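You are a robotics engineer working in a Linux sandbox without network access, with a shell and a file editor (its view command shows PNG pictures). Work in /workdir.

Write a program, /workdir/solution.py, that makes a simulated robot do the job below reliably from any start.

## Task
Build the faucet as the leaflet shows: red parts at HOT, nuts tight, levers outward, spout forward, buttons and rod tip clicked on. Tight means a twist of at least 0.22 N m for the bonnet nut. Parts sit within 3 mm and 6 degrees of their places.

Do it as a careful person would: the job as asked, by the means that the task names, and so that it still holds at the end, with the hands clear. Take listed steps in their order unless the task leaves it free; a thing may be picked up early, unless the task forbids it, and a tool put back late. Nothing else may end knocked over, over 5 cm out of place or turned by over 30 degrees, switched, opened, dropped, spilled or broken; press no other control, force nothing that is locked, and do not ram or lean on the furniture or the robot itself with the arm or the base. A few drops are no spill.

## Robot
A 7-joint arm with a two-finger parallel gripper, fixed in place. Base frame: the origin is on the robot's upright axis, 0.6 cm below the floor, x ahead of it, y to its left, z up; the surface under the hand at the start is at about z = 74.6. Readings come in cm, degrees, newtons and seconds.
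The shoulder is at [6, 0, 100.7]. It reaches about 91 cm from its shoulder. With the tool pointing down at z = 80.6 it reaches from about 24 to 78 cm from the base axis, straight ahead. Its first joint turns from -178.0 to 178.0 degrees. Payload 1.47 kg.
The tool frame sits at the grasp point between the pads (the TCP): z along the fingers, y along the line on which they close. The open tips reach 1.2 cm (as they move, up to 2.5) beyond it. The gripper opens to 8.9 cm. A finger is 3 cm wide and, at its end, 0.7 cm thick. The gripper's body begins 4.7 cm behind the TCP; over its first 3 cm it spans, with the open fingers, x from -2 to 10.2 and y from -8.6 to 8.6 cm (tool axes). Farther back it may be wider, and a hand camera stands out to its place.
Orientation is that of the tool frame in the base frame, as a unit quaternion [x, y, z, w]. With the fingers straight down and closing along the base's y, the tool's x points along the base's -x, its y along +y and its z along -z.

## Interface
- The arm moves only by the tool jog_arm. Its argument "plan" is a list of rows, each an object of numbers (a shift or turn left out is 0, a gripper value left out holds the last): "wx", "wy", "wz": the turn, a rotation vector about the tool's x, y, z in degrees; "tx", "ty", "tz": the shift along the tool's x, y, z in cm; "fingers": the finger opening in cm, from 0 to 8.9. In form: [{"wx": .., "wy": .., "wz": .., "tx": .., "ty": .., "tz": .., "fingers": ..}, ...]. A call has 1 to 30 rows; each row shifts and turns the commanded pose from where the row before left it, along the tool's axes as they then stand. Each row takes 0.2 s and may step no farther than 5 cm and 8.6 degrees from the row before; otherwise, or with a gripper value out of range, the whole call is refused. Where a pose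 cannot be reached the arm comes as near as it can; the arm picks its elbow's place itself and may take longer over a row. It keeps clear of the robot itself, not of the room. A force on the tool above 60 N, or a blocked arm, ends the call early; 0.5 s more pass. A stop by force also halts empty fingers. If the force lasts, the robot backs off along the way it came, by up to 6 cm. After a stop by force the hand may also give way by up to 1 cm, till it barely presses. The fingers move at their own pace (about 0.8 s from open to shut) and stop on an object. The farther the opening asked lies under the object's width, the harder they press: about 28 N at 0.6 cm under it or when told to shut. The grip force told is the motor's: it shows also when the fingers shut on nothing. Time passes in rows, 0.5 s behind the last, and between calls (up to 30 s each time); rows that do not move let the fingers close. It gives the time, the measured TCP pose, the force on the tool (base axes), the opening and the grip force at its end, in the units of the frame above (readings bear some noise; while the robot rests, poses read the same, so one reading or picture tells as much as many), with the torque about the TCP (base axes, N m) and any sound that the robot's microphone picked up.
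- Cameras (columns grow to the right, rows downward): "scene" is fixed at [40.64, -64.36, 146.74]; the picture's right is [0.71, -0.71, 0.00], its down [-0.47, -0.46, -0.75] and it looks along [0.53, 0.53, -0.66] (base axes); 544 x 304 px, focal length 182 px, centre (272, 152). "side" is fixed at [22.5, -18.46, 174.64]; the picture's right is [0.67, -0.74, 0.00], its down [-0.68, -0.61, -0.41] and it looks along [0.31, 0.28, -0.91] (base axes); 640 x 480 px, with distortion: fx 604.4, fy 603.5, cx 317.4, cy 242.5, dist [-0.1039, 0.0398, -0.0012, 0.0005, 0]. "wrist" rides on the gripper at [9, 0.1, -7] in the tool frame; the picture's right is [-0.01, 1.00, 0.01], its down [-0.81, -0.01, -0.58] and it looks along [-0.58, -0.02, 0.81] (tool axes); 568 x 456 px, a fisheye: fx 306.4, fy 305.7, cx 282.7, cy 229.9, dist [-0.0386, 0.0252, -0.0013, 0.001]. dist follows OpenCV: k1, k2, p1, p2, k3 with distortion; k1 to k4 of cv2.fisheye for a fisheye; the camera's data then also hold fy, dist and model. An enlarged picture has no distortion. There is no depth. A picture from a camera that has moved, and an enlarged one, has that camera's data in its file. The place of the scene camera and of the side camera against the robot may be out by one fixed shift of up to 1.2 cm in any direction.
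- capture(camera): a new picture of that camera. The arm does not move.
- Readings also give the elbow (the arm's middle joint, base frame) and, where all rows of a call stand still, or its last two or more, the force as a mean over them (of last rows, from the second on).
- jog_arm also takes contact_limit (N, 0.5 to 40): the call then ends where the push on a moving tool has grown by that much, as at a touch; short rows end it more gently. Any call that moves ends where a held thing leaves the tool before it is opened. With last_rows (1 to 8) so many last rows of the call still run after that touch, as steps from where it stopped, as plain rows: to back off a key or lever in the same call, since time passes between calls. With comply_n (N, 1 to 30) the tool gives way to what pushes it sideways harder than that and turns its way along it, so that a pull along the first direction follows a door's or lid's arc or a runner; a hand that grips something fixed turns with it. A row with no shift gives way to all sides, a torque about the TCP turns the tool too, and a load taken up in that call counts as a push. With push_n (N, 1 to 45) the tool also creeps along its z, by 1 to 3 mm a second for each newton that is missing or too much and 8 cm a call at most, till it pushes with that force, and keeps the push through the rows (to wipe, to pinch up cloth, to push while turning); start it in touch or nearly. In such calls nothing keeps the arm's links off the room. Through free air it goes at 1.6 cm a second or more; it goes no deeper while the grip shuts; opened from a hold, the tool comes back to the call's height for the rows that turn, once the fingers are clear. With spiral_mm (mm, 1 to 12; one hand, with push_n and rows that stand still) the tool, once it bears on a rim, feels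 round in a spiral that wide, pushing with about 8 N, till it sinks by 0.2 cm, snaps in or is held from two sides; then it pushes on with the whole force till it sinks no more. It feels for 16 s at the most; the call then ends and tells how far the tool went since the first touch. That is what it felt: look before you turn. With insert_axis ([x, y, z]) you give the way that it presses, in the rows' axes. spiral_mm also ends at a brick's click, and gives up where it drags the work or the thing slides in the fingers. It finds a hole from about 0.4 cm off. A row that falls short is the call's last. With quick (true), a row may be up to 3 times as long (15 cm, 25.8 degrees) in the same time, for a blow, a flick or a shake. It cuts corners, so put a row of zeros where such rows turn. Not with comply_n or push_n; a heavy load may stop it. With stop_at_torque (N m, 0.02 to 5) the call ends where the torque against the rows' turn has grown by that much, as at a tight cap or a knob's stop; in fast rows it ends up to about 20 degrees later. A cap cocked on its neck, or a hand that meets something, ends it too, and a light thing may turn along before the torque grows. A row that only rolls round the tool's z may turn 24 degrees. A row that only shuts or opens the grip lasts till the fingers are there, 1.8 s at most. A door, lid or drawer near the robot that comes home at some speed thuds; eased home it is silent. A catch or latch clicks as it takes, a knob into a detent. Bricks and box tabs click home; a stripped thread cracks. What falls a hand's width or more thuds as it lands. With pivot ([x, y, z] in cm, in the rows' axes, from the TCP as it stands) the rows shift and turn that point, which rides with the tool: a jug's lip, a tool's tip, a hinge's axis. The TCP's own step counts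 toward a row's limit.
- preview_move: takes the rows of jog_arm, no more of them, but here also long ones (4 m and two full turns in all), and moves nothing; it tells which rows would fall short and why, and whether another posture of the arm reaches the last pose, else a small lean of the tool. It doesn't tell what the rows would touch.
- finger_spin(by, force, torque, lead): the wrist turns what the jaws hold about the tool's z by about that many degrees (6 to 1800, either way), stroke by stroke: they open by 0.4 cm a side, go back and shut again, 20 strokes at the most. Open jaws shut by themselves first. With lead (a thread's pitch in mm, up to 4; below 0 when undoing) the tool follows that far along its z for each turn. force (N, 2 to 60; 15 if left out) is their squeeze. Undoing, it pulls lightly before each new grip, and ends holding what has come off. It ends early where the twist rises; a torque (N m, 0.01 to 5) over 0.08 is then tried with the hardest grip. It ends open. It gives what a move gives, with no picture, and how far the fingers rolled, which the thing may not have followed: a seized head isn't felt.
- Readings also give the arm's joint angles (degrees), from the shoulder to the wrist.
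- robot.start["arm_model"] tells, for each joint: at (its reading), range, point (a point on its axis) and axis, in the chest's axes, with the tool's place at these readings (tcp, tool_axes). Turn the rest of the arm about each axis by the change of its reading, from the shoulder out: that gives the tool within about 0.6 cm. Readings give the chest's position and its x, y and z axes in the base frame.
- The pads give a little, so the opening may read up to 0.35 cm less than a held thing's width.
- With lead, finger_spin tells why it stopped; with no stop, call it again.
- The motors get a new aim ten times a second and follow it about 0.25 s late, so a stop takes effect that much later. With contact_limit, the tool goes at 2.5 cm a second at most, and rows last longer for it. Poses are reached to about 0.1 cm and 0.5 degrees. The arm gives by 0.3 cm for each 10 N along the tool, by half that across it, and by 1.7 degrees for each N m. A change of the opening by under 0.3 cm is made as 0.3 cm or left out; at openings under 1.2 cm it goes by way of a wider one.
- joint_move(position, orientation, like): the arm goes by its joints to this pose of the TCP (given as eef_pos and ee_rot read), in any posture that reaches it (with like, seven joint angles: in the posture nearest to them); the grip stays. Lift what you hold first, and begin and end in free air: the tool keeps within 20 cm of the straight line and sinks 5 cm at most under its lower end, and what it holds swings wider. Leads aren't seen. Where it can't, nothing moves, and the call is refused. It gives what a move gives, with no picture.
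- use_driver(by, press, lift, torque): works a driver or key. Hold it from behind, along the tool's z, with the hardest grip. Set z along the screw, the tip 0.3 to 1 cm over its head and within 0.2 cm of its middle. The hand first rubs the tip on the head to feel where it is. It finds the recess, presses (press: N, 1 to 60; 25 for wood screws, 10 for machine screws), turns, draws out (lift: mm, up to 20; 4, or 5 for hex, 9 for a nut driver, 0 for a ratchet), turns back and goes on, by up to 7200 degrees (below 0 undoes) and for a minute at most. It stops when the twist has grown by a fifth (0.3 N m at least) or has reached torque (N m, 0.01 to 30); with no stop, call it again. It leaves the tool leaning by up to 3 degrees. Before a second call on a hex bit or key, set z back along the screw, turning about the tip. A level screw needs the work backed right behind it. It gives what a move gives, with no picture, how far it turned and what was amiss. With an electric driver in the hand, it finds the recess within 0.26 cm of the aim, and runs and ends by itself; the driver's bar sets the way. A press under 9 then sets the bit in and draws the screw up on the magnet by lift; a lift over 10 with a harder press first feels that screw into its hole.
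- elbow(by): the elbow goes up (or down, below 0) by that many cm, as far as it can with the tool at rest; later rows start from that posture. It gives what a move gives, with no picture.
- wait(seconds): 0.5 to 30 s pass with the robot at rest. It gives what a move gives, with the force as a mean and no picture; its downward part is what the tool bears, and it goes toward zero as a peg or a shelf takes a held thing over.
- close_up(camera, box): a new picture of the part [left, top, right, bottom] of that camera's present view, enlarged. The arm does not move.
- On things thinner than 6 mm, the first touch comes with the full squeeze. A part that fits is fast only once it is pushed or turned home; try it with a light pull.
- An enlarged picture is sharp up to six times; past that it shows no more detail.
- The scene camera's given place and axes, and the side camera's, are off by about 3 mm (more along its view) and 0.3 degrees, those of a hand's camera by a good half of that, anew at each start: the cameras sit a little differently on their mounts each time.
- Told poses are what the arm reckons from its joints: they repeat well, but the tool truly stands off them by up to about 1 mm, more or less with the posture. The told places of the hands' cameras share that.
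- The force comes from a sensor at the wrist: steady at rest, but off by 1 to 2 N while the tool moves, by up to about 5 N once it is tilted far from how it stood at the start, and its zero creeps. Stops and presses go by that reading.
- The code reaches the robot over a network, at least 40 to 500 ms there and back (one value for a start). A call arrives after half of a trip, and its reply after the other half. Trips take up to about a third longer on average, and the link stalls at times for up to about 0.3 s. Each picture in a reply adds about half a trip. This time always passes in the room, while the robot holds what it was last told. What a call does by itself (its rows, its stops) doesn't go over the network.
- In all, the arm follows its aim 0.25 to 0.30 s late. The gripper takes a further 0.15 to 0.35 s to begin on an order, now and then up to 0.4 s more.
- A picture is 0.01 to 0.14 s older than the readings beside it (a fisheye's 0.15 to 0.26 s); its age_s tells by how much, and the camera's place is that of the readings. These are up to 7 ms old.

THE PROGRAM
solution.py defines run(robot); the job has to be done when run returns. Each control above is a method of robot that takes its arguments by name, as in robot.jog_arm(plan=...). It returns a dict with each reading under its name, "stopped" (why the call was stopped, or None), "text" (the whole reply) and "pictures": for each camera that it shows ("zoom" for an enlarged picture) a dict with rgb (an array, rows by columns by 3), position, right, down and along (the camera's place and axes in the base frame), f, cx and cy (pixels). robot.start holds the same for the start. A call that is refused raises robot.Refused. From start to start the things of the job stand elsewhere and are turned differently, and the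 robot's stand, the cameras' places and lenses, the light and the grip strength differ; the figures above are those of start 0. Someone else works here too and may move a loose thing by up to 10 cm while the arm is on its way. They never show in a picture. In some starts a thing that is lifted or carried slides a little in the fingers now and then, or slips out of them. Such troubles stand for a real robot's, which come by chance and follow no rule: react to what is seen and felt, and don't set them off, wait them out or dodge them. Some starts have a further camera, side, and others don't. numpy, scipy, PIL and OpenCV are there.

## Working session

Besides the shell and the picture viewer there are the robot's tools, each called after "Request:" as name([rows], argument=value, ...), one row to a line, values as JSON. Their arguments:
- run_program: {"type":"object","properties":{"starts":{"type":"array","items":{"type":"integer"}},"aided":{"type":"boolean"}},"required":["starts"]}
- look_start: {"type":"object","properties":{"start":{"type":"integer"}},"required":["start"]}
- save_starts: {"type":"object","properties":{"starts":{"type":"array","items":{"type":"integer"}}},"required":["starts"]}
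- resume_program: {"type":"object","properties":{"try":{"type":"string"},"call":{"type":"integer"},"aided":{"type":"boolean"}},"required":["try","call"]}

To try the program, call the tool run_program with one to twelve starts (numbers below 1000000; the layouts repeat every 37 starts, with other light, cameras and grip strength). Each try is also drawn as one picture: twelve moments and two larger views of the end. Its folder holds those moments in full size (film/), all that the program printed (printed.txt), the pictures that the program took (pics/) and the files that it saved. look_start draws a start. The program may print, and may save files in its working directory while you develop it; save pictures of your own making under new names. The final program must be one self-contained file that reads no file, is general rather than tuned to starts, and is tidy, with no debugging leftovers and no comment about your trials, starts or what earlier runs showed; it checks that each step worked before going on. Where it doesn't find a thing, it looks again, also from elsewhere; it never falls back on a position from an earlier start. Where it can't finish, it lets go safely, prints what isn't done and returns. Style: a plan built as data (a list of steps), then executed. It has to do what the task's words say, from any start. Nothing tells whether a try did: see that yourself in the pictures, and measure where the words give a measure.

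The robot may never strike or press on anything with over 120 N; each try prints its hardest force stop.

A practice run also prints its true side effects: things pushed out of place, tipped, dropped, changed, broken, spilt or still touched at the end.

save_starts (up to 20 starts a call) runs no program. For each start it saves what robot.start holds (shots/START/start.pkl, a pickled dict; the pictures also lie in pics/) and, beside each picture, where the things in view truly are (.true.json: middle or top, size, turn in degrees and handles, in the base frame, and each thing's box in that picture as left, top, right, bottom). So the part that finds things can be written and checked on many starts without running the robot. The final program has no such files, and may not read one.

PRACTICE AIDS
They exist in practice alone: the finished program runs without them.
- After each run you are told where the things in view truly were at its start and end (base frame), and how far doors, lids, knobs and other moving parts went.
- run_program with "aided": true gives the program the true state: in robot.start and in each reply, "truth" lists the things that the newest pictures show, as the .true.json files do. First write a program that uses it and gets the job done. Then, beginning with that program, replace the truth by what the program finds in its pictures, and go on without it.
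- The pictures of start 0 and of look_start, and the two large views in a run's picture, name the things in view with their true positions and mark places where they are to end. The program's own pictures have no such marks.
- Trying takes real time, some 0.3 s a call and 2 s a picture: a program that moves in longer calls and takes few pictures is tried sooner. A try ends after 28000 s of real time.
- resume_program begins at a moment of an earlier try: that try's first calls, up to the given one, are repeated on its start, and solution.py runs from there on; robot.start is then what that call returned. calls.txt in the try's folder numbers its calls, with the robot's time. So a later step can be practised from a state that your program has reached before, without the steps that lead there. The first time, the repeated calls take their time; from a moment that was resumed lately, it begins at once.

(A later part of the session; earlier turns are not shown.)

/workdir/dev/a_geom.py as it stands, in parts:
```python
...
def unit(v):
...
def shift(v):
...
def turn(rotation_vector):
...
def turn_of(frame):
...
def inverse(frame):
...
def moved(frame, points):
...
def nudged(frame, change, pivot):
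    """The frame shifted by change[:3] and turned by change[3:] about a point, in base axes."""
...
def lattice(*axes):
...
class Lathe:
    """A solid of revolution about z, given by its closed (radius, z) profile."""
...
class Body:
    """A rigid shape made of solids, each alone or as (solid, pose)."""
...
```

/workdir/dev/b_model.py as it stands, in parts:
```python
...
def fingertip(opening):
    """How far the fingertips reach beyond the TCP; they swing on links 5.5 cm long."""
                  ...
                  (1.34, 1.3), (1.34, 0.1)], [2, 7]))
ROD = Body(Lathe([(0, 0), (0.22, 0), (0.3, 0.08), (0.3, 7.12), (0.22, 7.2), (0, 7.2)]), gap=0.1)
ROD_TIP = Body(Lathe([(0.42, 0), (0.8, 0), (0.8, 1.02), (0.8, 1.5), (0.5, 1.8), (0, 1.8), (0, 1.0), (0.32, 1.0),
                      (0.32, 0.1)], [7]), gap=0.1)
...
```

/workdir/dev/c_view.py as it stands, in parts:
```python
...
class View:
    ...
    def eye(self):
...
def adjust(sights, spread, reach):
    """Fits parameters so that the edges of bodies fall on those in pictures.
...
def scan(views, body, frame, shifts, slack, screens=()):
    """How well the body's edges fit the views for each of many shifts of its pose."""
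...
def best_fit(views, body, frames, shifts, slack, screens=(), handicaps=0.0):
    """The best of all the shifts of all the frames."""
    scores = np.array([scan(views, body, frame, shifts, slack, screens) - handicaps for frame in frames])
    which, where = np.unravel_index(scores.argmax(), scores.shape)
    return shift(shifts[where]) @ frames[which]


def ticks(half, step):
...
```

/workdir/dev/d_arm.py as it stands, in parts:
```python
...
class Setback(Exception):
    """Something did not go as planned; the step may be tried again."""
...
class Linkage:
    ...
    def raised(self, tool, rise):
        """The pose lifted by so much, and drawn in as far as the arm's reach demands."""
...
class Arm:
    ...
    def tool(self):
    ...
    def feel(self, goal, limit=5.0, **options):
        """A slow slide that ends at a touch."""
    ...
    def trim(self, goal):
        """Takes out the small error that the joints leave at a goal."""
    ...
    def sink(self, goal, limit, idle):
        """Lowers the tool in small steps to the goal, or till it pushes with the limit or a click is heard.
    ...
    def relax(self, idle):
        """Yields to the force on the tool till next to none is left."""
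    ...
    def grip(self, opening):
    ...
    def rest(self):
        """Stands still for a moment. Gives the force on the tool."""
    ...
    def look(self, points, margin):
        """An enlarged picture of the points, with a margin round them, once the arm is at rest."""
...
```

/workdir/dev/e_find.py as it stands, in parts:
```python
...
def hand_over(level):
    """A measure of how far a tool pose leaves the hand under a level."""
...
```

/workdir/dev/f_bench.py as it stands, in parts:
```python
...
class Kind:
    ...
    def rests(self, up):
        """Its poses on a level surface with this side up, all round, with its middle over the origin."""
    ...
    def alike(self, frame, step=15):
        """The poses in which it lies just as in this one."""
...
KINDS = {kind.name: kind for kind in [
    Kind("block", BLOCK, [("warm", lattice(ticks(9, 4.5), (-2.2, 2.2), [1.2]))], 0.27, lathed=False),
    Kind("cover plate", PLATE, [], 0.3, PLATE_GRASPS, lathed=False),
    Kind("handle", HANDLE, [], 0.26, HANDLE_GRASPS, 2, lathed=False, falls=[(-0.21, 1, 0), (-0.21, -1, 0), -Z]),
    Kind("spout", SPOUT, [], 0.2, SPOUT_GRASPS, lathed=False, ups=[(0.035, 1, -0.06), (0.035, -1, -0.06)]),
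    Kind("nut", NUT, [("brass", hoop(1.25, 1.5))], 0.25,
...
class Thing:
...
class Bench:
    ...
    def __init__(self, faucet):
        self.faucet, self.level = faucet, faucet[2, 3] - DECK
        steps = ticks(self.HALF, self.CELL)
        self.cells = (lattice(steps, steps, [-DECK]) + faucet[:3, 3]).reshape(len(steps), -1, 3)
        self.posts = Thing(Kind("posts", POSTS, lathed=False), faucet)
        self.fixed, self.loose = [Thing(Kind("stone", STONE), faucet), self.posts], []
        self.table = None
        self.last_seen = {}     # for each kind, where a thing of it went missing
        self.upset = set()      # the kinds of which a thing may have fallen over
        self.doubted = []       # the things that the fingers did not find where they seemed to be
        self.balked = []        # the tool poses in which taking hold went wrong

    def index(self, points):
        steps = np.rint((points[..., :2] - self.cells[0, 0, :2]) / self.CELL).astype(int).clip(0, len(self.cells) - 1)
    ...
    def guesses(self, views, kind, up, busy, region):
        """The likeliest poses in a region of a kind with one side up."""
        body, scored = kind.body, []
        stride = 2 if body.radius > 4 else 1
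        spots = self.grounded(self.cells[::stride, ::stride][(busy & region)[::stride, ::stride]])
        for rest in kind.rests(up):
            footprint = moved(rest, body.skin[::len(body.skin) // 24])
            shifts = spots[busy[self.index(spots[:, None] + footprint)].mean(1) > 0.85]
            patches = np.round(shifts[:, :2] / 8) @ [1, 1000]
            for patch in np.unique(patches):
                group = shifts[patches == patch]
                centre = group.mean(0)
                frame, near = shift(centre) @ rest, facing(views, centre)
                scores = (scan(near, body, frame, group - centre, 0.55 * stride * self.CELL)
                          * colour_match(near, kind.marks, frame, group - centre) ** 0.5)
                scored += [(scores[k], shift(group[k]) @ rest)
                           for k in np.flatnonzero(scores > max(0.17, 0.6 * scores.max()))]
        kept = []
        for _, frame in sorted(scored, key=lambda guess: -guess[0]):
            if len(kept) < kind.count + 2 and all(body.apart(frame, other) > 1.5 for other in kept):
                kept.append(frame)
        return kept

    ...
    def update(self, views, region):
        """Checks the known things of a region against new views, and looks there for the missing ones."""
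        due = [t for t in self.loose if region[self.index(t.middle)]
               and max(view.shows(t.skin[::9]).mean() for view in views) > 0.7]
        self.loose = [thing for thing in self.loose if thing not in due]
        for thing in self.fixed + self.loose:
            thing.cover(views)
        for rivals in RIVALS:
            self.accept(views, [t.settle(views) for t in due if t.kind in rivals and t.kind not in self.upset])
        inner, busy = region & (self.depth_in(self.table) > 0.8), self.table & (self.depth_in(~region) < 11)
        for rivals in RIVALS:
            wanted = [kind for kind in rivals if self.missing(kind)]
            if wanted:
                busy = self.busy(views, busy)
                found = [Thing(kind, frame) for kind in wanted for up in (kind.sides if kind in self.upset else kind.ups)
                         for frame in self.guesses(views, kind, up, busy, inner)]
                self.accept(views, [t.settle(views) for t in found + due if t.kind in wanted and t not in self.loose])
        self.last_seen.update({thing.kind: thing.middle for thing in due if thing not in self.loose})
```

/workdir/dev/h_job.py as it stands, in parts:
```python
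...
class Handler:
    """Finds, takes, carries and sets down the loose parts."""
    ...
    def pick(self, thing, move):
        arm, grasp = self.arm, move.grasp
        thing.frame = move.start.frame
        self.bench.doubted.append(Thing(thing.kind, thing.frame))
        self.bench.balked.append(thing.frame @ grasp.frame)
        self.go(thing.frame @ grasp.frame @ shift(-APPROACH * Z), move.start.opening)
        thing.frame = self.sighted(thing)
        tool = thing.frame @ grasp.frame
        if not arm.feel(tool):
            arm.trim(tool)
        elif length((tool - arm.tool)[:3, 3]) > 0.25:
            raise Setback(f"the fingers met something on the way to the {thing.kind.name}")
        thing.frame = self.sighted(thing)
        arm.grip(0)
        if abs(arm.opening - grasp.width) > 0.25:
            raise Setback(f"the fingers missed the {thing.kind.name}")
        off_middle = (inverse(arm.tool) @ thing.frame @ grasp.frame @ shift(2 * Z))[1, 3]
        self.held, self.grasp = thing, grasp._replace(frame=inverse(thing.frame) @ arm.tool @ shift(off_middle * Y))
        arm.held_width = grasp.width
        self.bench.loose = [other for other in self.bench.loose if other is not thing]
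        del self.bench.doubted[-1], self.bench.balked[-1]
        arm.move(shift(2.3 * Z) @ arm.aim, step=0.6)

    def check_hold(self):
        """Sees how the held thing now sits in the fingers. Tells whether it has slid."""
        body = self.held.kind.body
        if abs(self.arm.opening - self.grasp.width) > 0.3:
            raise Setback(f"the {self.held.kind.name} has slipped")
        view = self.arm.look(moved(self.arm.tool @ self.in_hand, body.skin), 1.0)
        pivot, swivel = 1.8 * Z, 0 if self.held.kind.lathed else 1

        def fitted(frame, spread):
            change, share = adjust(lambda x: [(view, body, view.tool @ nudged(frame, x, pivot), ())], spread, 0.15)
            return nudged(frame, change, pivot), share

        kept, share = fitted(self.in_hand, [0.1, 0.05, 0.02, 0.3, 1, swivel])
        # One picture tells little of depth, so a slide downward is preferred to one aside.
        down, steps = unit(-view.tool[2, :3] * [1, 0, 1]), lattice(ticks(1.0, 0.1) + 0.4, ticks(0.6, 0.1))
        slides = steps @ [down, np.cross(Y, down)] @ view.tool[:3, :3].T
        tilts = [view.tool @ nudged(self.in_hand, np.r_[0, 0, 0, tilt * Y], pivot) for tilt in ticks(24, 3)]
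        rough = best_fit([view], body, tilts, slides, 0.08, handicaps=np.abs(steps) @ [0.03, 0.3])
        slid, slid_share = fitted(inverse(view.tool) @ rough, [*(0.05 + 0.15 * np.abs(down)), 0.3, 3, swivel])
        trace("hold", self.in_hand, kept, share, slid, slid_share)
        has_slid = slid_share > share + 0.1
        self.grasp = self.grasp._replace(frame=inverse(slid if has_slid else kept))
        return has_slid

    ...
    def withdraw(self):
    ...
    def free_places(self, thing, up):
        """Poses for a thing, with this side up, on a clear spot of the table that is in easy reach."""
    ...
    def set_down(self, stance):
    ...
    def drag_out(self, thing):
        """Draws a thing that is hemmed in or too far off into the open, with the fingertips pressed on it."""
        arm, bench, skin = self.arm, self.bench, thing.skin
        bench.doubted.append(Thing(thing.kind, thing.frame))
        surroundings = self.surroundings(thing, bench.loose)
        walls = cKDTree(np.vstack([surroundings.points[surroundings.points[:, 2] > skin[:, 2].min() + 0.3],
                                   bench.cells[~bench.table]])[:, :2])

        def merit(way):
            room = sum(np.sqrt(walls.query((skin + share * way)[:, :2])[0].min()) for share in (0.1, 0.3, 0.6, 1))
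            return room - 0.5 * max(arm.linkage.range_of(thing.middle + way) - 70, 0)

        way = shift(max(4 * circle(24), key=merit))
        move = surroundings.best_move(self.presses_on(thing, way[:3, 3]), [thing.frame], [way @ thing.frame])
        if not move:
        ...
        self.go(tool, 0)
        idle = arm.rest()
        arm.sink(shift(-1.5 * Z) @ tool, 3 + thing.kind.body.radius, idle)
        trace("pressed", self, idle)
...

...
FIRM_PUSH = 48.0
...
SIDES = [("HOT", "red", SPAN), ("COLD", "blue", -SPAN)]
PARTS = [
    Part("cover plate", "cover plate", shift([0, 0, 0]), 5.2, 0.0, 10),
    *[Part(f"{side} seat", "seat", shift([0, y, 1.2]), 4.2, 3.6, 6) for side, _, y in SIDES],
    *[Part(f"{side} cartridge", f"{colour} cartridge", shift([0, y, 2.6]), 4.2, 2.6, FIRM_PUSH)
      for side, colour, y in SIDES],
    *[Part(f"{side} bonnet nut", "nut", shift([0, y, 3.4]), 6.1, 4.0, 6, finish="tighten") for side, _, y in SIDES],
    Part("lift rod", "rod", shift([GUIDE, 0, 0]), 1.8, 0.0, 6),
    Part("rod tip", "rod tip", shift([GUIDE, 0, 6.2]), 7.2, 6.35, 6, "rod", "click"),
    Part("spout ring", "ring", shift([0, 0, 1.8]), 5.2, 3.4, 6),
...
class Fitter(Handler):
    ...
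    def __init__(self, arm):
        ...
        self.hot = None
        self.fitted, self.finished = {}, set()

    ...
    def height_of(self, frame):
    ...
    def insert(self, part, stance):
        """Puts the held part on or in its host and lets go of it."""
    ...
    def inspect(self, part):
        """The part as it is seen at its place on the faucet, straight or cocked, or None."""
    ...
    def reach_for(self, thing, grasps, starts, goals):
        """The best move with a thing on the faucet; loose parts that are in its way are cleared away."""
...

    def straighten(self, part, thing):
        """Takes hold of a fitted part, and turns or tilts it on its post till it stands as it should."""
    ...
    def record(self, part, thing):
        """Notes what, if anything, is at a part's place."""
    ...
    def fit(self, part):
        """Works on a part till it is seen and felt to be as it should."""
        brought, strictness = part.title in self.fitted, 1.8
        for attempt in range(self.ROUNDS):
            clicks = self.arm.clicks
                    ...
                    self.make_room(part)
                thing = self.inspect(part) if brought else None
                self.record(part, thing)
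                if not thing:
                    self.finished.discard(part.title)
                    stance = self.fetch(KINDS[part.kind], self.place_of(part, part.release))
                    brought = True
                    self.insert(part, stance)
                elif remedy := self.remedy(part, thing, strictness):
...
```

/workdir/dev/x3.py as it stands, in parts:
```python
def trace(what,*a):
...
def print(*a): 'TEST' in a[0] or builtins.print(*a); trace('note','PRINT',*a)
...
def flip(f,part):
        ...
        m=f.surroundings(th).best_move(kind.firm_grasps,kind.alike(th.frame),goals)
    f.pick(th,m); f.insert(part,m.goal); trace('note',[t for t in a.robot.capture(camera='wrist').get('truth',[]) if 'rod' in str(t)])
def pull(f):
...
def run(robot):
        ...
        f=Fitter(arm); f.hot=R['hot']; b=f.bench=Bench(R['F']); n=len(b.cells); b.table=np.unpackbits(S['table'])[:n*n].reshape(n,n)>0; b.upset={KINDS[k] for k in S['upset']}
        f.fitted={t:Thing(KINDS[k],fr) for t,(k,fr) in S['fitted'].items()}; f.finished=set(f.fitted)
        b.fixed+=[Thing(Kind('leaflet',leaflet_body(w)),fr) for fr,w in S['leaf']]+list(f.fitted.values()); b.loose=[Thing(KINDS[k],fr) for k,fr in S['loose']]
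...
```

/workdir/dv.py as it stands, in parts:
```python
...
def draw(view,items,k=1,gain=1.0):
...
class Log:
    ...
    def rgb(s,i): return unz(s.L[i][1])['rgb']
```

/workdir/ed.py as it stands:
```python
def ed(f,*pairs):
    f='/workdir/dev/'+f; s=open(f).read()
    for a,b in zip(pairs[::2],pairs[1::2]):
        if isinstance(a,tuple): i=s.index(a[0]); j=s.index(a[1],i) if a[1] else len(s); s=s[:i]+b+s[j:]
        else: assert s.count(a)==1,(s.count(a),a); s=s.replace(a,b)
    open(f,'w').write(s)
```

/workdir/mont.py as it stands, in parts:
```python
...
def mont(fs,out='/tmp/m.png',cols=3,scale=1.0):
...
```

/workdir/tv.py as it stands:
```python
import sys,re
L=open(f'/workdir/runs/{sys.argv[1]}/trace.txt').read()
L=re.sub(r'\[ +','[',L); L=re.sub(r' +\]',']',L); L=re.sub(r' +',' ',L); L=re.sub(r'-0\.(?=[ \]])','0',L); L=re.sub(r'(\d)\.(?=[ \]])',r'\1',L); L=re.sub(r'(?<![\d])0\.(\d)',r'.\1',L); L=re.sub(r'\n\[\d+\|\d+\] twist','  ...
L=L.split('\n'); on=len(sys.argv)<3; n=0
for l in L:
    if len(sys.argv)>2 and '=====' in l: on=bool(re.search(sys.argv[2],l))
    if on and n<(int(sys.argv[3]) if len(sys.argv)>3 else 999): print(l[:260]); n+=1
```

```bash
cd /workdir && cp dev/h_job.py /tmp/h_old.py && (./py /tmp/t9.py seat,cartridge,nut,tip,ring,button,handle,plate 3 > /tmp/old9.txt &) ; sleep 3; python3 - <<'E'
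from ed import ed
ed('b_model.py','''ROD = Body(Lathe([(0, 0), (0.22, 0), (0.3, 0.08), (0.3, 7.12), (0.22, 7.2), (0, 7.2)]), gap=0.1)
''','''ROD = Body(Lathe([(0, 0), (0.2, 0), (0.3, 0.1), (0.3, 7.1), (0.2, 7.2), (0, 7.2)]), gap=0.1)
ROD_ENDS = Body(Lathe([(0, 0), (0.2, 0), (0.3, 0.1), (0.3, 0.7), (0, 0.7)], [3]),
                Lathe([(0, 6.5), (0.3, 6.5), (0.3, 7.1), (0.2, 7.2), (0, 7.2)], [1]), gap=0.05)
''')
ed('h_job.py',('''        def fitted(frame, spread):''','''        trace("hold"'''),
'''        def fitted(shape, frame, spread):
            change, share = adjust(lambda x: [(view, shape, view.tool @ nudged(frame, x, pivot), ())], spread, 0.15)
            return nudged(frame, change, pivot), share

        # One picture tells little of depth, so a plain slide downward is preferred to one aside or to a tilt.
        centred, _ = fitted(body, self.in_hand, [0.01, 0.05, 0.01, 0.3, 0.1, swivel])
        telling = ROD_ENDS if body is ROD else body
        kept, share = fitted(telling, centred, [0.1, 0.05, 0.02, 0.3, 1, swivel])
        down, steps, tilts = unit(-view.tool[2, :3] * [1, 0, 1]), lattice(ticks(1.6, 0.08) + 0.4, ticks(0.6, 0.1)), ticks(30, 3)
        rough = best_fit([view], telling, [view.tool @ nudged(centred, np.r_[0, 0, 0, a * Y], pivot) for a in tilts],
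                         steps @ [down, np.cross(Y, down)] @ view.tool[:3, :3].T, min(0.08, telling.gap),
                         handicaps=np.abs(steps) @ [0.03, 0.3] + 0.004 * np.abs(tilts)[:, None])
        slid, slid_share = fitted(telling, inverse(view.tool) @ rough, [*(0.05 + 0.15 * np.abs(down)), 0.3, 2, swivel])
''')
ed('c_view.py','''np.array([scan(views, body, frame, shifts, slack, screens) - handicaps for frame in frames])''','''np.array([scan(views, body, frame, shifts, slack, screens) for frame in frames]) - handicaps''')
E
time ./py /tmp/t9.py rod 1;  ./py /tmp/t9.py seat,cartridge,nut,tip,ring,button,handle,plate 3 > /tmp/new9.txt; sleep 5; paste -d'#' /tmp/old9.txt /tmp/new9.txt | sed -E 's/#[0-9 ]+[a-z ]+/ # /; s/ +/ /g' | sort -k4,4 | grep ,
```

```text
026 40 87 rod      .     |     .     |     .     |     .     | 0.08,-0.15
026 41 87 rod      .     |     .     |     .     | 0.08,-1.20|     .     
026 44 99 rod      .     |     .     |     .     | 0.05,-1.20| 0.86,-1.38
026 45 96 rod      .     |     .     |     .     | 0.05,-1.20| 0.09,-0.16
026 48 87 rod      .     |     .     |     .     | 0.11,-1.20|     .     
027 41 117 rod      .     |     .     |     .     | 0.08,-1.20| 0.09,-0.16
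027 45 93 rod      .     |     .     |     .     |     .     | 0.09,-0.15
027 74 87 rod      .     |     .     |     .     |     .     | 0.09,-0.15
027 76 87 rod      .     |     .     |     .     | 0.04,-1.20| 0.09,-0.16
027 79 89 rod      .     |     .     |     .     |     .     | 0.08,-0.16
033 77 4 rod  0.55, 1.14| 0.01, 0.50|     .     |     .     | 0.30,-0.10
026 40 151 blue but . |-0.23, 0.20| . | . | . # . |-0.23, 0.20| . | . | . 
027 45 222 blue but . |-0.24, 0.20| 0.17,-0.16| . | . # . | . | 0.17,-0.16| . | . 
030 77 153 handle -0.18, 0.09| . | . | . | . # -0.18, 0.09| . | . | . | . 
033 77 47 handle 0.12, 1.43|-0.73, 0.18| . | . | . # 0.12, 1.43|-0.78, 0.31| . |-0.07,-1.19| 0.62,-0.55
027 77 58 red cart 0.02, 0.39| . | . | . | . # 0.02, 0.38| . | . | . | . 
026 40 95 rod tip . |-0.21, 0.22| . | . | . # . |-0.21, 0.22| . | . | . 
027 74 95 rod tip . |-0.19, 0.21| . | . | . # . | . | . | . | . 
027 76 95 rod tip . |-0.21, 0.22| . | . | . # . |-0.21, 0.22| . | . | . 
027 77 125 rod tip . |-0.21, 0.22| 0.16,-0.17| . | . # . |-0.21, 0.22| 0.17,-0.18| . | . 
027 79 103 rod tip . | . | . | . | . # . | . | 0.15,-0.16| . | . 
026 41 44 seat . |-0.18, 0.17| 0.13,-0.13| . | . # . |-0.17, 0.17| 0.14,-0.14| . | 0.26,-0.18
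026 43 37 seat . |-0.17, 0.17| 0.13,-0.14| . | . # . |-0.17, 0.17| 0.14,-0.14| . | . 
026 44 56 seat . | . | 0.14,-0.14| . | . # . | . | 0.14,-0.14| . | 0.25,-0.16
026 48 37 seat . |-0.16, 0.17| 0.13,-0.14| . | . # . |-0.16, 0.17| 0.13,-0.14| . | 0.24,-0.18
027 41 37 seat . |-0.17, 0.17| 0.13,-0.13| . | . # . |-0.18, 0.18| 0.13,-0.13| . | 0.26,-0.19
027 45 43 seat . |-0.16, 0.17| 0.13,-0.13| . | . # . |-0.17, 0.17| 0.13,-0.13| . | 0.26,-0.18
027 46 44 seat . | . | 0.13,-0.15| . | . # . | . | 0.13,-0.15| . | 0.24,-0.18
027 74 37 seat . | . | 0.13,-0.13| . | . # . | . | 0.14,-0.14| . | . 
027 79 39 seat . |-0.16, 0.17| 0.13,-0.14| . | . # . |-0.16, 0.17| 0.13,-0.14| . | . 
real	0m8.948s
user	0m8.590s
sys	0m0.133s
Traceback (most recent call last):
  File "/tmp/t9.py", line 18, in <module>
    h.grasp=g._replace(frame=inverse(ih)); h.check_hold()
                                           ~~~~~~~~~~~~^^
  File "/workdir/dev/h_job.py", line 152, in check_hold
    raise Setback(f"the {self.held.kind.name} has slipped")
dv.Setback: the rod tip has slipped
Traceback (most recent call last):
  File "/tmp/t9.py", line 18, in <module>
    h.grasp=g._replace(frame=inverse(ih)); h.check_hold()
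                                           ~~~~~~~~~~~~^^
  File "/workdir/dev/h_job.py", line 152, in check_hold
    raise Setback(f"the {self.held.kind.name} has slipped")
dv.Setback: the rod tip has slipped
```

```bash
cd /workdir && python3 - <<'E'
from ed import ed
ed('h_job.py',('''        centred, _ = fitted''','''        trace("hold"'''),
'''        down, telling = unit(-view.tool[2, :3] * [1, 0, 1]), ROD_ENDS if body is ROD else body
        centred, _ = fitted(body, self.in_hand, [0.01, 0.05, 0.01, 0.3, 0.1, swivel])
        kept, share = fitted(telling, centred, [*(0.04 + 0.06 * np.abs(down)), 0.3, 0.3 + swivel, swivel])
        steps, tilts = lattice(ticks(1.6, 0.08) + 0.4, ticks(0.6, 0.1)), ticks(30, 3)
        rough = best_fit([view], telling, [view.tool @ nudged(centred, np.r_[0, 0, 0, a * Y], pivot) for a in tilts],
                         steps @ [down, np.cross(Y, down)] @ view.tool[:3, :3].T, min(0.08, telling.gap),
                         handicaps=np.abs(steps) @ [0.03, 0.3] + 0.025 * np.sqrt(np.abs(tilts))[:, None])
        slid, slid_share = fitted(telling, inverse(view.tool) @ rough,
                                  [*(0.04 + 0.15 * np.abs(down)), 0.3, 1 + 2 * swivel, swivel])
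''')
E
./py /tmp/t9.py rod 1; ./py - <<'E'
from dv import *
import dv
L=Log('033_start77'); v=L[4]
class A: pass
a=A(); a.tool=v.tool; a.opening=v.opening; a.look=lambda *x:v
h=Handler(a); h.held=Thing(KINDS['rod'],np.eye(4)); h.grasp=KINDS['rod'].firm_grasps[0]; ih=h.in_hand
def tr(w,h,k,s,sl,ss): print(k[:3,3]-h[:3,3],s,sl[:3,3]-h[:3,3],turn_of(sl@inverse(h)),ss)
dv.trace=tr; h.check_hold()
mont([draw(v,[(ROD_ENDS,v.tool@h.in_hand)],2,1.5)[:800,400:800],cv2.resize(v.rgb[:100,300:350],None,fx=8,fy=8)],cols=2,scale=.8)
E
```

```text
026 40 87 rod      .     |     .     |     .     |     .     | 0.87,-1.48
026 41 87 rod      .     |     .     |     .     | 0.01,-1.20|     .     
026 44 99 rod      .     |     .     |     .     | 0.01,-1.22| 0.87,-1.38
026 45 96 rod      .     |     .     |     .     | 0.01,-1.22| 0.09,-0.16
026 48 87 rod      .     |     .     |     .     | 0.01,-1.19|     .     
027 41 117 rod      .     |     .     |     .     | 0.01,-1.20| 0.08,-0.16
027 45 93 rod      .     |     .     |     .     |     .     | 0.09,-0.16
027 74 87 rod      .     |     .     |     .     |     .     | 0.08,-0.16
027 76 87 rod      .     |     .     |     .     | 0.01,-1.21| 0.09,-0.16
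027 79 89 rod      .     |     .     |     .     |     .     | 0.09,-0.16
033 77 4 rod  0.63, 1.13|     .     |     .     |     .     | 1.05,-0.30
[-0.022 -0.009 -0.014] 0.3072224505420595 [ 0.635 -0.063  1.126] [ 0.966  5.808 -0.004] 0.47886202815011203
```

View /tmp/m.png

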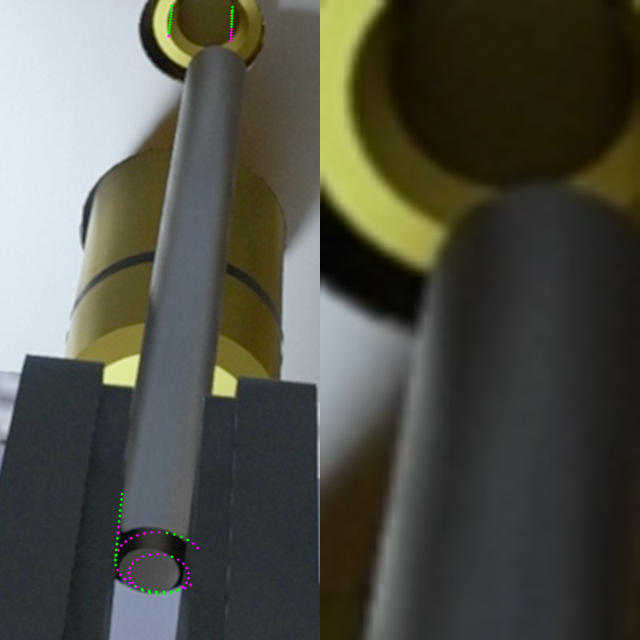

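```bash
cd /workdir && python3 - <<'E'
from ed import ed
ed('h_job.py',('''    def check_hold(self):''','''        trace("hold"'''),
'''    def check_hold(self):
        """Sees how the held thing now sits in the fingers. Tells whether it has slid."""
        body, lopsided = self.held.kind.body, not self.held.kind.lathed
        if abs(self.arm.opening - self.grasp.width) > 0.3:
            raise Setback(f"the {self.held.kind.name} has slipped")
        view = self.arm.look(moved(self.arm.tool @ self.in_hand, body.skin), min(0.7 + body.radius / 4, 1.6))
        pivot, down, telling = 1.8 * Z, unit(-view.tool[2, :3] * [1, 0, 1]), ROD_ENDS if body is ROD else body

        def fitted(shape, frame, slide, tilt):
            spread = [*(0.04 + slide * np.abs(down)), 0.4, tilt, lopsided]
            change, share = adjust(lambda x: [(view, shape, view.tool @ nudged(frame, x, pivot), ())], spread, 0.15)
            return nudged(frame, change, pivot), share

        centred, _ = fitted(body, self.in_hand, 0, 0.1)
        kept, share = fitted(telling, centred, 0.06, 0.3 + lopsided)
        # One picture tells little of depth, so a plain slide downward is preferred to one aside or to a tilt.
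        leeway = 30 if lopsided else 0 if body is ROD else 9
        steps, tilts = lattice(ticks(1.6, 0.05) + 0.4, ticks(leeway / 50, 0.1)), ticks(leeway, 3)
        rough = best_fit([view], telling, [view.tool @ nudged(centred, np.r_[0, 0, 0, a * Y], pivot) for a in tilts],
                         steps @ [down, np.cross(Y, down)] @ view.tool[:3, :3].T, min(0.08, telling.gap),
                         handicaps=np.abs(steps) @ [0.03, 0.3] + 0.02 * np.sqrt(np.abs(tilts))[:, None])
        slid, slid_share = fitted(telling, inverse(view.tool) @ rough, 0.15, 0.5 + leeway / 10)
''')
E
sed -i 's/(.5,8))/(.5,4*(k!="rod")))/; s/h.grasp=g._replace(frame=inverse(ih)); h.check_hold()/h.grasp=g._replace(frame=inverse(ih),width=v.opening); h.check_hold()/' /tmp/t9.py; ./py /tmp/t9.py rod 1; time ./py /tmp/t9.py seat,cartridge,nut,tip,ring,button,handle,plate 3 | grep ,
```

```text
026 40 87 rod      .     |     .     |     .     |     .     |     .     
026 41 87 rod      .     |     .     |     .     | 0.02,-1.20|     .     
026 44 99 rod      .     |     .     |     .     | 0.01,-1.22|     .     
026 45 96 rod      .     |     .     |     .     | 0.01,-1.22|     .     
026 48 87 rod      .     |     .     |     .     | 0.02,-1.19|     .     
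027 41 117 rod      .     |     .     |     .     | 0.02,-1.19| 0.02,-0.50
027 45 93 rod      .     |     .     |     .     | 0.01,-1.21|     .     
027 74 87 rod      .     |     .     |     .     |     .     |     .     
027 76 87 rod      .     |     .     |     .     | 0.02,-1.20|     .     
027 79 89 rod      .     |     .     |     .     |     .     |     .     
033 77 4 rod      .     |-0.08, 1.10| 0.00,-0.40| 0.02,-2.01| 0.01,-0.49
027 46 44 seat      .     |     .     |     .     |     .     | 0.13,-0.10
027 77 58 red cart  0.01, 0.40|     .     |     .     |     .     |     .     
030 77 153 handle -0.19, 0.09|     .     |     .     |     .     |     .     
033 77 47 handle  0.20, 1.42|-0.08, 0.51|     .     |     .     | 0.19,-0.01
034 74 13 rod tip      .     | 0.01, 0.25| 0.00,-0.19| 0.02,-0.57| 0.04,-0.26
real	0m56.995s
user	0m56.121s
sys	0m0.490s
```

```bash
cd /workdir && cat > /tmp/t10.py <<'E'
from dv import *
import dv
for r,i in (('033_start77',4),('027_start41',117),('026_start44',99)):
  v=Log(r)[i]; ih=inverse(KINDS['rod'].firm_grasps[0].frame); pv=1.8*Z
  ch,sh=adjust(lambda x:[(v,ROD,v.tool@nudged(ih,x,pv),())],[.04,.04,.04,.4,.1,0],.15); c=nudged(ih,ch,pv); print(r,ch,sh)
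  for L_ in (.7,.3,.15):
    B=Body(Lathe([(0, 0), (0.2, 0), (0.3, 0.1), (0.3, L_), (0, L_)], [3]),Lathe([(0, 7.2-L_), (0.3, 7.2-L_), (0.3, 7.1), (0.2, 7.2), (0, 7.2)], [1]), gap=0.05)
    dz=ticks(1.6,.05)+.4; out=[]
    s=np.max([scan([v],B,v.tool@shift(y*Y)@c,dz[:,None]*v.tool[:3,2],.04) for y in ticks(.06,.03)],0)
    k=np.argsort(-s)[:1]; far=np.abs(dz-dz[k[0]])>.25
    fr=shift(dz[k[0]]*Z)@c; ch2,sh2=adjust(lambda x:[(v,B,v.tool@nudged(fr,x,pv),())],[.04,.04,.19,.4,.5,0],.15)
    print('  ',L_,dz[k].round(2),s[k].round(2),'other',dz[far][s[far].argmax()].round(2),s[far].max().round(2),ch2.round(2),round(sh2,2))
E
./py /tmp/t10.py
```

```text
033_start77 [ 0.004  0.031  0.001 -0.649  0.003  0.   ] 0.4834260987389378
   0.7 [1.05] [0.33] other 0.5 0.18 [-0.02  0.02  0.05 -0.14 -0.45  0.  ] 0.45
   0.3 [1.05] [0.33] other -1.15 0.12 [-0.02 -0.03  0.05 -0.49 -0.42  0.  ] 0.55
   0.15 [1.1] [0.28] other 2.0 0.12 [-0.02 -0.03  0.   -0.19 -0.33  0.  ] 0.48
027_start41 [-0.031  0.01  -0.037 -0.036 -0.005  0.   ] 0.5820937633103023
   0.7 [0.] [0.33] other -1.2 0.2 [ 0.   -0.   -0.01  0.03 -0.08  0.  ] 0.53
   0.3 [0.] [0.34] other 0.5 0.15 [-0.   -0.   -0.    0.04 -0.08  0.  ] 0.54
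   0.15 [0.] [0.3] other 0.5 0.14 [-0.   -0.   -0.    0.07 -0.1   0.  ] 0.47
026_start44 [-0.009  0.012 -0.018  0.061  0.003  0.   ] 0.5397235018874705
   0.7 [0.] [0.36] other -1.2 0.21 [ 0.   -0.   -0.   -0.08 -0.01  0.  ] 0.45
   0.3 [0.] [0.37] other -1.2 0.13 [ 0.    0.   -0.   -0.22  0.02  0.  ] 0.49
   0.15 [0.] [0.33] other 1.7 0.11 [ 0.   -0.   -0.   -0.1  -0.02  0.  ] 0.45
```

```bash
cd /workdir && python3 - <<'E'
from ed import ed
ed('b_model.py','''(0.3, 0.7), (0, 0.7)], [3])''','''(0.3, 0.3), (0, 0.3)], [3])''','''(0, 6.5), (0.3, 6.5)''','''(0, 6.9), (0.3, 6.9)''','''[1]), gap=0.05)''','''[1]), gap=0.04)''')
ed('h_job.py',('''        steps, tilts = lattice(ticks(1.6''','''        slid, slid_share'''),
'''        tilts = ticks(leeway, 3)
        steps = lattice(ticks(1.6, 0.05) + 0.4, ticks(leeway / 50, 0.1), ticks(0.06 * (body is ROD), 0.03))
        rough = best_fit([view], telling, [view.tool @ nudged(centred, np.r_[0, 0, 0, a * Y], pivot) for a in tilts],
                         steps @ [down, np.cross(Y, down), Y] @ view.tool[:3, :3].T, min(0.08, telling.gap),
                         handicaps=np.abs(steps) @ [0.03, 0.3, 0] + 0.02 * np.sqrt(np.abs(tilts))[:, None])
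''')
E
./py /tmp/t9.py rod 1
```

```text
026 40 87 rod      .     |     .     |     .     |     .     |     .     
026 41 87 rod      .     |     .     |     .     |     .     |     .     
026 44 99 rod      .     |     .     |     .     |     .     |     .     
026 45 96 rod      .     |     .     |     .     |     .     |     .     
026 48 87 rod      .     |     .     |     .     |     .     |     .     
027 41 117 rod      .     |     .     |     .     |     .     |     .     
027 45 93 rod      .     |     .     |     .     |     .     |     .     
027 74 87 rod      .     |     .     |     .     |     .     |     .     
027 76 87 rod      .     |     .     |     .     |     .     |     .     
027 79 89 rod      .     |     .     |     .     |     .     |     .     
033 77 4 rod -0.07, 1.10|     .     |     .     |     .     |     .     
```

```bash
cd /workdir && python3 - <<'E'
from ed import ed
ed('f_bench.py','''        self.balked = []        # the tool poses in which taking hold went wrong
''','''        self.balked = []        # the tool poses in which taking hold went wrong
        self.rod_way = Z        # where the rod's top is taken to point; its two ends look alike
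''','''        for rest in kind.rests(up):
            footprint''','''        for rest in (rest for rest in kind.rests(up) if body is not ROD or rest[:3, 2] @ self.rod_way > -0.2):
            footprint''',
'''        due = [t for t in self.loose if region''','''        self.rod_way = next((t.frame[:3, 2] for t in self.loose if t.kind.body is ROD), self.rod_way)
        due = [t for t in self.loose if region''')
ed('h_job.py',('''        idle = arm.rest()
        push = arm.sink(''','''    def straighten'''),
'''        idle, clicks = arm.rest(), arm.clicks
        push = arm.sink(shift((part.place[2, 3] - self.height_of(thing.frame) - 2) * Z) @ tool, FIRM_PUSH, idle)
        trace("pressed", self, idle)
        proud = self.height_of(arm.tool) - fingertip(0) - top - part.place[2, 3]
        home = push > 0.6 * FIRM_PUSH and -0.25 < proud < (0.25 if push > 0.9 * FIRM_PUSH else 0.07)
        arm.relax(idle)
        self.withdraw()
        if home and arm.clicks == clicks and part.title not in self.finished:
            if part.host == "rod":
                self.turn_rod_over(part)
            else:
                self.finished.add(part.title)

    def take_off(self, part, up, rise):
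        """Takes a fitted part off again, and sets it on the table with this side up."""
        thing = self.fitted[part.title]
        places = [shift(rise * Z) @ place for place in self.free_places(thing, up)]
        move = self.reach_for(thing, thing.kind.grasps, thing.kind.alike(thing.frame), places)
        trace("take", thing, move, [])
        self.pick(thing, move)
        self.record(part, None)
        self.set_down(move.goal)
        return thing

    def turn_rod_over(self, tip):
        """The tip catches on only one end of the rod: takes both off, and calls the other end the top."""
        print(f"{tip.title}: it does not catch on this end of the rod")
        self.take_off(tip, Z, 0)
        rod = self.take_off(LIFT_ROD, X, 0.7)
        rod.frame = rod.frame @ shift(2 * ROD.middle) @ turn(180 * X)

''',
'''      for side, colour, y in SIDES],
]
''','''      for side, colour, y in SIDES],
]
LIFT_ROD = next(part for part in PARTS if part.kind == "rod")
''',
'''        self.fitted, self.finished = {}, set()''','''        self.brought, self.fitted, self.finished = set(), {}, set()''',
'''        brought, strictness = part.title in self.fitted, 1.8
''','''        strictness = 1.8
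''',
'''self.inspect(part) if brought else None''','''self.inspect(part) if part.title in self.brought else None''',
'''                    self.finished.discard(part.title)
''','''                    self.finished.discard(part.title)
                    if attempt and part.host == "rod":
                        self.fit(LIFT_ROD)
''',
'''                    brought = True
''','''                    self.brought.add(part.title)
''')
ed('x3.py','f.finished=set(f.fitted)','f.finished=set(f.fitted); f.brought=set(f.fitted)',"f.pick(th,m); f.insert(part,m.goal);","f.pick(th,m); f.brought.add(part.title); f.insert(part,m.goal);")
E
./py res.py '027_start74:8::LAST=10;FLIP=True' '027_start77:8::LAST=10'
```

```text
027_start74 ['636', '848.9', 's', 'jog_arm']
027_start77 ['661', '883.8', 's', 'jog_arm']
```

Request:
resume_program(try="027_start74", call=636)

```text
start 74: the program crashed; ended at 987 s after 134 calls; force stops 0; side effects: fa rod is still touched; picture: runs/035_start74/film.png
truly, at the start (base frame, cm): cover plate middle [38.1, 8.5, 75.5], turned -82.0 degrees; valve seat middle [29.9, 18.7, 75.3], turned -37.0 degrees; hot cartridge middle [49.2, -2.5, 77.0], turned -77.0 degrees; faucet handle middle [60.7, 11.8, 77.8], turned 87.0 degrees; valve seat middle [42.2, 38.8, 75.3], turned -45.0 degrees; cold cartridge middle [30.4, -1.2, 77.0], turned 158.0 degrees; faucet handle middle [57.3, 25.5, 77.8], turned 98.0 degrees; spout ring middle [53.3, 40.6, 75.1], turned -180.0 degrees; spout middle [58.0, -23.6, 76.4], turned 56.0 degrees; lift rod middle [60.3, -14.0, 79.4], turned -73.0 degrees; bonnet nut middle [55.0, -11.7, 75.4], turned 31.0 degrees; hot index button middle [49.5, 35.7, 75.4], turned -88.0 degrees; bonnet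 nut middle [46.2, -15.9, 75.4], turned 176.0 degrees; cold index button middle [34.2, -5.5, 75.4], turned -28.0 degrees; lift rod tip middle [41.9, -7.5, 75.5], turned -19.0 degrees; parts block middle [61.6, -12.6, 76.5], turned -105.0 degrees
truly, at the end (base frame, cm): cover plate middle [48.2, 11.6, 78.5], turned -87.0 degrees; hot cartridge middle [47.2, 16.6, 82.6], turned -59.0 degrees; faucet handle middle [60.7, 11.8, 77.8], turned 87.0 degrees; cold cartridge middle [47.8, 6.4, 82.6], turned 161.0 degrees; faucet handle middle [57.3, 25.5, 77.8], turned 98.0 degrees; spout ring middle [53.3, 40.6, 75.1], turned -180.0 degrees; spout middle [58.0, -23.6, 76.4], turned 56.0 degrees; lift rod middle [50.0, 11.8, 81.4], turned 172.0 degrees; bonnet nut middle [47.3, 16.6, 81.8], turned -13.0 degrees; hot index button middle [49.5, 35.7, 75.4], turned -88.0 degrees; bonnet nut middle [47.8, 6.4, 81.8], turned -133.0 degrees; cold index button middle [34.2, -5.5, 75.4], turned -28.0 degrees; parts block middle [61.6, -12.6, 76.5], turned -104.0 degrees; leaflet middle [83.2, 13.6, 86.9], turned -86.0 degrees
:
  File "solution.py", line 2279, in run
    if FLIP and k==8: flip(f,part)
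                      ~~~~^^^^^^^^
  File "solution.py", line 2257, in flip
    f.pick(th,m); f.brought.add(part.title); f.insert(part,m.goal); trace('note',[t for t in a.robot.capture(camera='wrist').get('truth',[]) if 'rod' in str(t)])
                                             ~~~~~~~~^^^^^^^^^^^^^
  File "solution.py", line 1930, in insert
    arm.sink(goal, min(push, FIRM_PUSH / 2), idle)
    ~~~~~~~~^^^^^^^^^^^^^^^^^^^^^^^^^^^^^^^^^^^^^^
  File "solution.py", line 845, in sink
    if self.slide(shift([*aside[:2], max(error[2], -self.NOTCH)]) @ self.aim):
       ~~~~~~~~~~^^^^^^^^^^^^^^^^^^^^^^^^^^^^^^^^^^^^^^^^^^^^^^^^^^^^^^^^^^^^
  File "solution.py", line 809, in slide
    stopped = self.call("jog_arm", poses[first + len(plan)], plan=plan, **options)["stopped"]
              ~~~~~~~~~^^^^^^^^^^^^^^^^^^^^^^^^^^^^^^^^^^^^^^^^^^^^^^^^^^^^^^^^^^^
  File "solution.py", line 2215, in _c
    try: return _call(self,control,aim,**k)
                ~~~~~^^^^^^^^^^^^^^^^^^^^^^
  File "solution.py", line 797, in call
    raise Setback("the part slipped out of the fingers")
<run_path>.Setback: the part slipped out of the fingers

During handling of the above exception, another exception occurred:

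Traceback (most recent call last):
  File "solution.py", line 2284, in run
    except (Setback,Impasse) as e: print('FAILED',e); f.stand_clear()
                                                      ~~~~~~~~~~~~~^^
  File "solution.py", line 1825, in stand_clear
    arm.move(arm.linkage.raised(arm.aim, hand_over(level + 30)(arm.aim)))
    ~~~~~~~~^^^^^^^^^^^^^^^^^^^^^^^^^^^^^^^^^^^^^^^^^^^^^^^^^^^^^^^^^^^^^
  File "solution.py", line 816, in move
    stopped = self.slide(goal, **options)
  File "solution.py", line 809, in slide
    stopped = self.call("jog_arm", poses[first + len(plan)], plan=plan, **options)["stopped"]
              ~~~~~~~~~^^^^^^^^^^^^^^^^^^^^^^^^^^^^^^^^^^^^^^^^^^^^^^^^^^^^^^^^^^^
  File "solution.py", line 2215, in _c
    try: return _call(self,control,aim,**k)
                ~~~~~^^^^^^^^^^^^^^^^^^^^^^
  File "solution.py", line 797, in call
    raise Setback("the part slipped out of the fingers")
<run_path>.Setback: the part slipped out of the fingers
```

Request:
resume_program(try="027_start77", call=661)

```text
start 77: the program ran to its end; ended at 1036 s after 161 calls; force stops 0; side effects: none; picture: runs/036_start77/film.png
truly, at the start (base frame, cm): cover plate middle [31.5, 0.1, 74.6], turned -88.0 degrees; valve seat middle [35.0, -21.0, 74.4], turned 82.0 degrees; hot cartridge middle [40.9, -25.1, 76.1], turned 81.0 degrees; faucet handle middle [54.5, 20.6, 76.8], turned 115.0 degrees; valve seat middle [32.7, -13.9, 74.4], turned -13.0 degrees; cold cartridge middle [44.0, -11.5, 76.1], turned -100.0 degrees; faucet handle middle [60.5, 0.5, 76.8], turned -116.0 degrees; spout ring middle [55.9, 32.4, 74.1], turned 15.0 degrees; spout middle [49.5, -27.8, 75.3], turned 74.0 degrees; lift rod middle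 [55.0, -15.5, 78.5], turned -129.0 degrees; bonnet nut middle [33.3, -25.6, 74.5], turned -8.0 degrees; hot index button middle [31.0, 22.1, 74.5], turned -103.0 degrees; bonnet nut middle [38.0, 15.8, 74.5], turned -107.0 degrees; cold index button middle [27.8, -22.2, 74.5], turned -167.0 degrees; lift rod tip middle [44.7, 24.0, 74.6], turned 93.0 degrees; parts block middle [56.3, -15.3, 75.6], turned -101.0 degrees
truly, at the end (base frame, cm): cover plate middle [45.4, 0.2, 77.6], turned -90.0 degrees; hot cartridge middle [44.7, 5.3, 81.7], turned 115.0 degrees; faucet handle middle [54.5, 20.6, 76.8], turned 115.0 degrees; cold cartridge middle [44.7, -4.9, 81.7], turned -10.0 degrees; faucet handle middle [60.5, 0.5, 76.8], turned -116.0 degrees; spout ring middle [55.9, 32.4, 74.1], turned 15.0 degrees; spout middle [49.5, -27.8, 75.3], turned 74.0 degrees; lift rod middle [47.3, 0.2, 80.3], turned -126.0 degrees; bonnet nut middle [44.7, -4.9, 80.9], turned 6.0 degrees; hot index button middle [31.0, 22.1, 74.5], turned -103.0 degrees; bonnet nut middle [44.7, 5.3, 80.9], turned -91.0 degrees; cold index button middle [27.8, -22.2, 74.5], turned -167.0 degrees; lift rod tip middle [47.3, 0.2, 83.8], turned 93.0 degrees; parts block middle [56.3, -15.3, 75.6], turned -101.0 degrees
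done
```

```bash
cd /workdir && python3 tv.py 035_start74 | cut -c1-220 | tail -9; python3 tv.py 036_start77 | cut -c1-170 | grep -E "hold|snap|sunk|PRINT"; ./py - <<'E'
from dv import *
g=lambda im:np.clip(255*(im/255)**(1/1.5),0,255).astype(np.uint8)
L=Log('035_start74')
mont([g(L.rgb(i)) for i in (12,13)]+[cv2.resize(cv2.imread('runs/035_start74/film.png')[600:,711:1209,::-1],(568,568))],cols=3,scale=.75)
E
```

```text
 [1 0 0 74.98]
 [0 0 0 1]]
[12|94] sighted rod d[.01 -.06 0] .61 
[13|97] sighted rod d[-.01 .01 0] .88 
[14|123] hold kept[-.02 0 .02][0 .1 0] .57 slid[-.01 0 .02][0 .1 0] .57
[15|125] host posts d[-.02 .01 0] .58
[15|133] PRINT FAILED the part slipped out of the fingers
[15|134] ! jog_arm stopped in row 1: the held thing left the tool; the commande [.1 -.3 -.6] w .0 before [.5 -.9 .3] [.07 -.06 .09] at [4 -2 8]

[5|37] hold kept[.02 0 .03][0 0 0] .54 slid[.02 0 .03][0 0 0] .54
[6|53] sunk left .01 at[2.69 .02 .01] F[-2 0 9]
[13|103] hold kept[-.07 -.01 .02][.2 -.1 0] .63 slid[-.07 0 .01][.2 -.3 0] .63
[14|115] sunk left -.08 at[2.69 -.1 6.27] F[-1 0 9]
[16|144] ! jog_arm snap [-1.5 -.1 36.5] w .0 before [-1.7 -.1 33.1] [.82 -.02 2.02] at [3 0 10]
[18|161] PRINT done
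```

View /tmp/m.png

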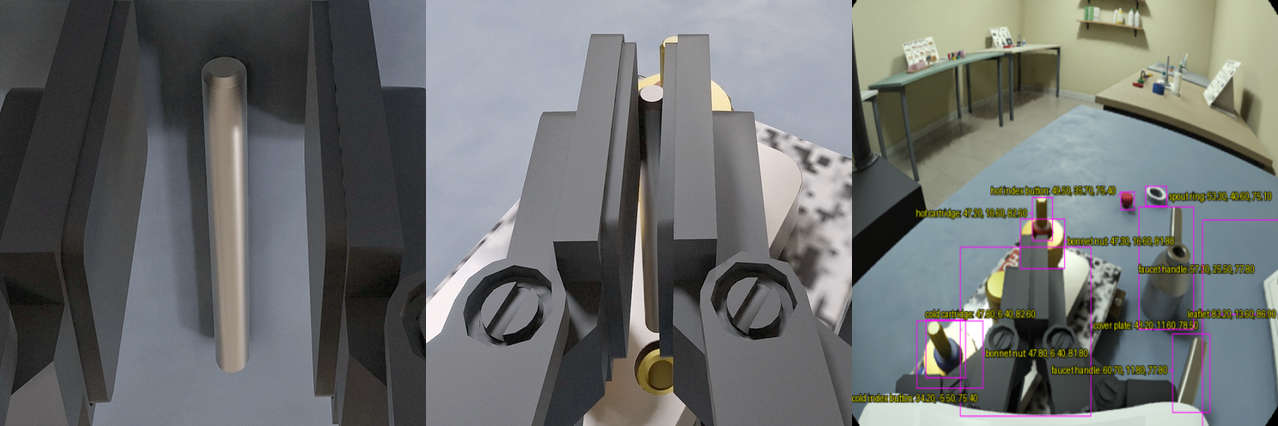

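```bash
cd /workdir && python3 - <<'E'
from ed import ed
ed('h_job.py','''        if not arm.feel(tool):
            arm.trim(tool)
        elif''','''        if not arm.feel(tool):
            arm.trim(tool)
            if thing.kind.body is ROD and thing.side:
                # The pads only get past the middle of so thin a thing with the fingertips on the table.
                arm.feel(shift(-0.2 * Z) @ arm.aim, 3.0)
        elif''',
'''        arm.move(arm.linkage.raised(arm.aim, hand_over(level + 30)(arm.aim)))
''','''        arm.grip(max(arm.opening, 1.2))
        arm.move(arm.linkage.raised(arm.aim, max(hand_over(level + 30)(arm.aim), 0)))
''')
E
grep -n "def hand_over" -A4 dev/*.py; ./py res.py '027_start74:8::LAST=10;FLIP=True'
```

```text
dev/e_find.py:81:def hand_over(level):
dev/e_find.py-82-    """A measure of how far a tool pose leaves the hand under a level."""
dev/e_find.py-83-    return lambda tool: max(0.0, level - moved(tool, box_corners(hand_boxes(4)))[:, 2].min())
dev/e_find.py-84-
dev/e_find.py-85-
027_start74 ['636', '848.9', 's', 'jog_arm']
```

Request:
resume_program(try="027_start74", call=636)

```text
start 74: the program ran to its end; ended at 2254 s after 1317 calls; force stops 0; side effects: none; picture: runs/037_start74/film.png
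truly, at the start (base frame, cm): cover plate middle [38.1, 8.5, 75.5], turned -82.0 degrees; valve seat middle [29.9, 18.7, 75.3], turned -37.0 degrees; hot cartridge middle [49.2, -2.5, 77.0], turned -77.0 degrees; faucet handle middle [60.7, 11.8, 77.8], turned 87.0 degrees; valve seat middle [42.2, 38.8, 75.3], turned -45.0 degrees; cold cartridge middle [30.4, -1.2, 77.0], turned 158.0 degrees; faucet handle middle [57.3, 25.5, 77.8], turned 98.0 degrees; spout ring middle [53.3, 40.6, 75.1], turned -180.0 degrees; spout middle [58.0, -23.6, 76.4], turned 56.0 degrees; lift rod middle [60.3, -14.0, 79.4], turned -73.0 degrees; bonnet nut middle [55.0, -11.7, 75.4], turned 31.0 degrees; hot index button middle [49.5, 35.7, 75.4], turned -88.0 degrees; bonnet nut middle [46.2, -15.9, 75.4], turned 176.0 degrees; cold index button middle [34.2, -5.5, 75.4], turned -28.0 degrees; lift rod tip middle [41.9, -7.5, 75.5], turned -19.0 degrees; parts block middle [61.6, -12.6, 76.5], turned -105.0 degrees
truly, at the end (base frame, cm): cover plate middle [48.2, 11.6, 78.5], turned -87.0 degrees; hot cartridge middle [47.2, 16.6, 82.6], turned -59.0 degrees; faucet handle middle [41.4, 51.9, 77.8], turned 60.0 degrees; cold cartridge middle [47.8, 6.4, 82.6], turned 161.0 degrees; faucet handle middle [45.2, -18.0, 77.8], turned -30.0 degrees; spout ring middle [53.3, 40.6, 75.1], turned -180.0 degrees; spout middle [45.5, -36.4, 75.9], turned -34.0 degrees; lift rod middle [47.4, 13.1, 79.7], turned -114.0 degrees; bonnet nut middle [47.3, 16.6, 81.8], turned -13.0 degrees; hot index button middle [49.5, 35.7, 75.4], turned -88.0 degrees; bonnet nut middle [47.8, 6.4, 81.8], turned -133.0 degrees; cold index button middle [34.2, -5.5, 75.4], turned -28.0 degrees; lift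 rod tip middle [38.3, 35.1, 75.5], turned 54.0 degrees; parts block middle [61.6, -12.6, 76.5], turned -104.0 degrees
rod tip: it does not catch on this end of the rod
lift rod: the part slipped out of the fingers
FAILED no rod was found
```

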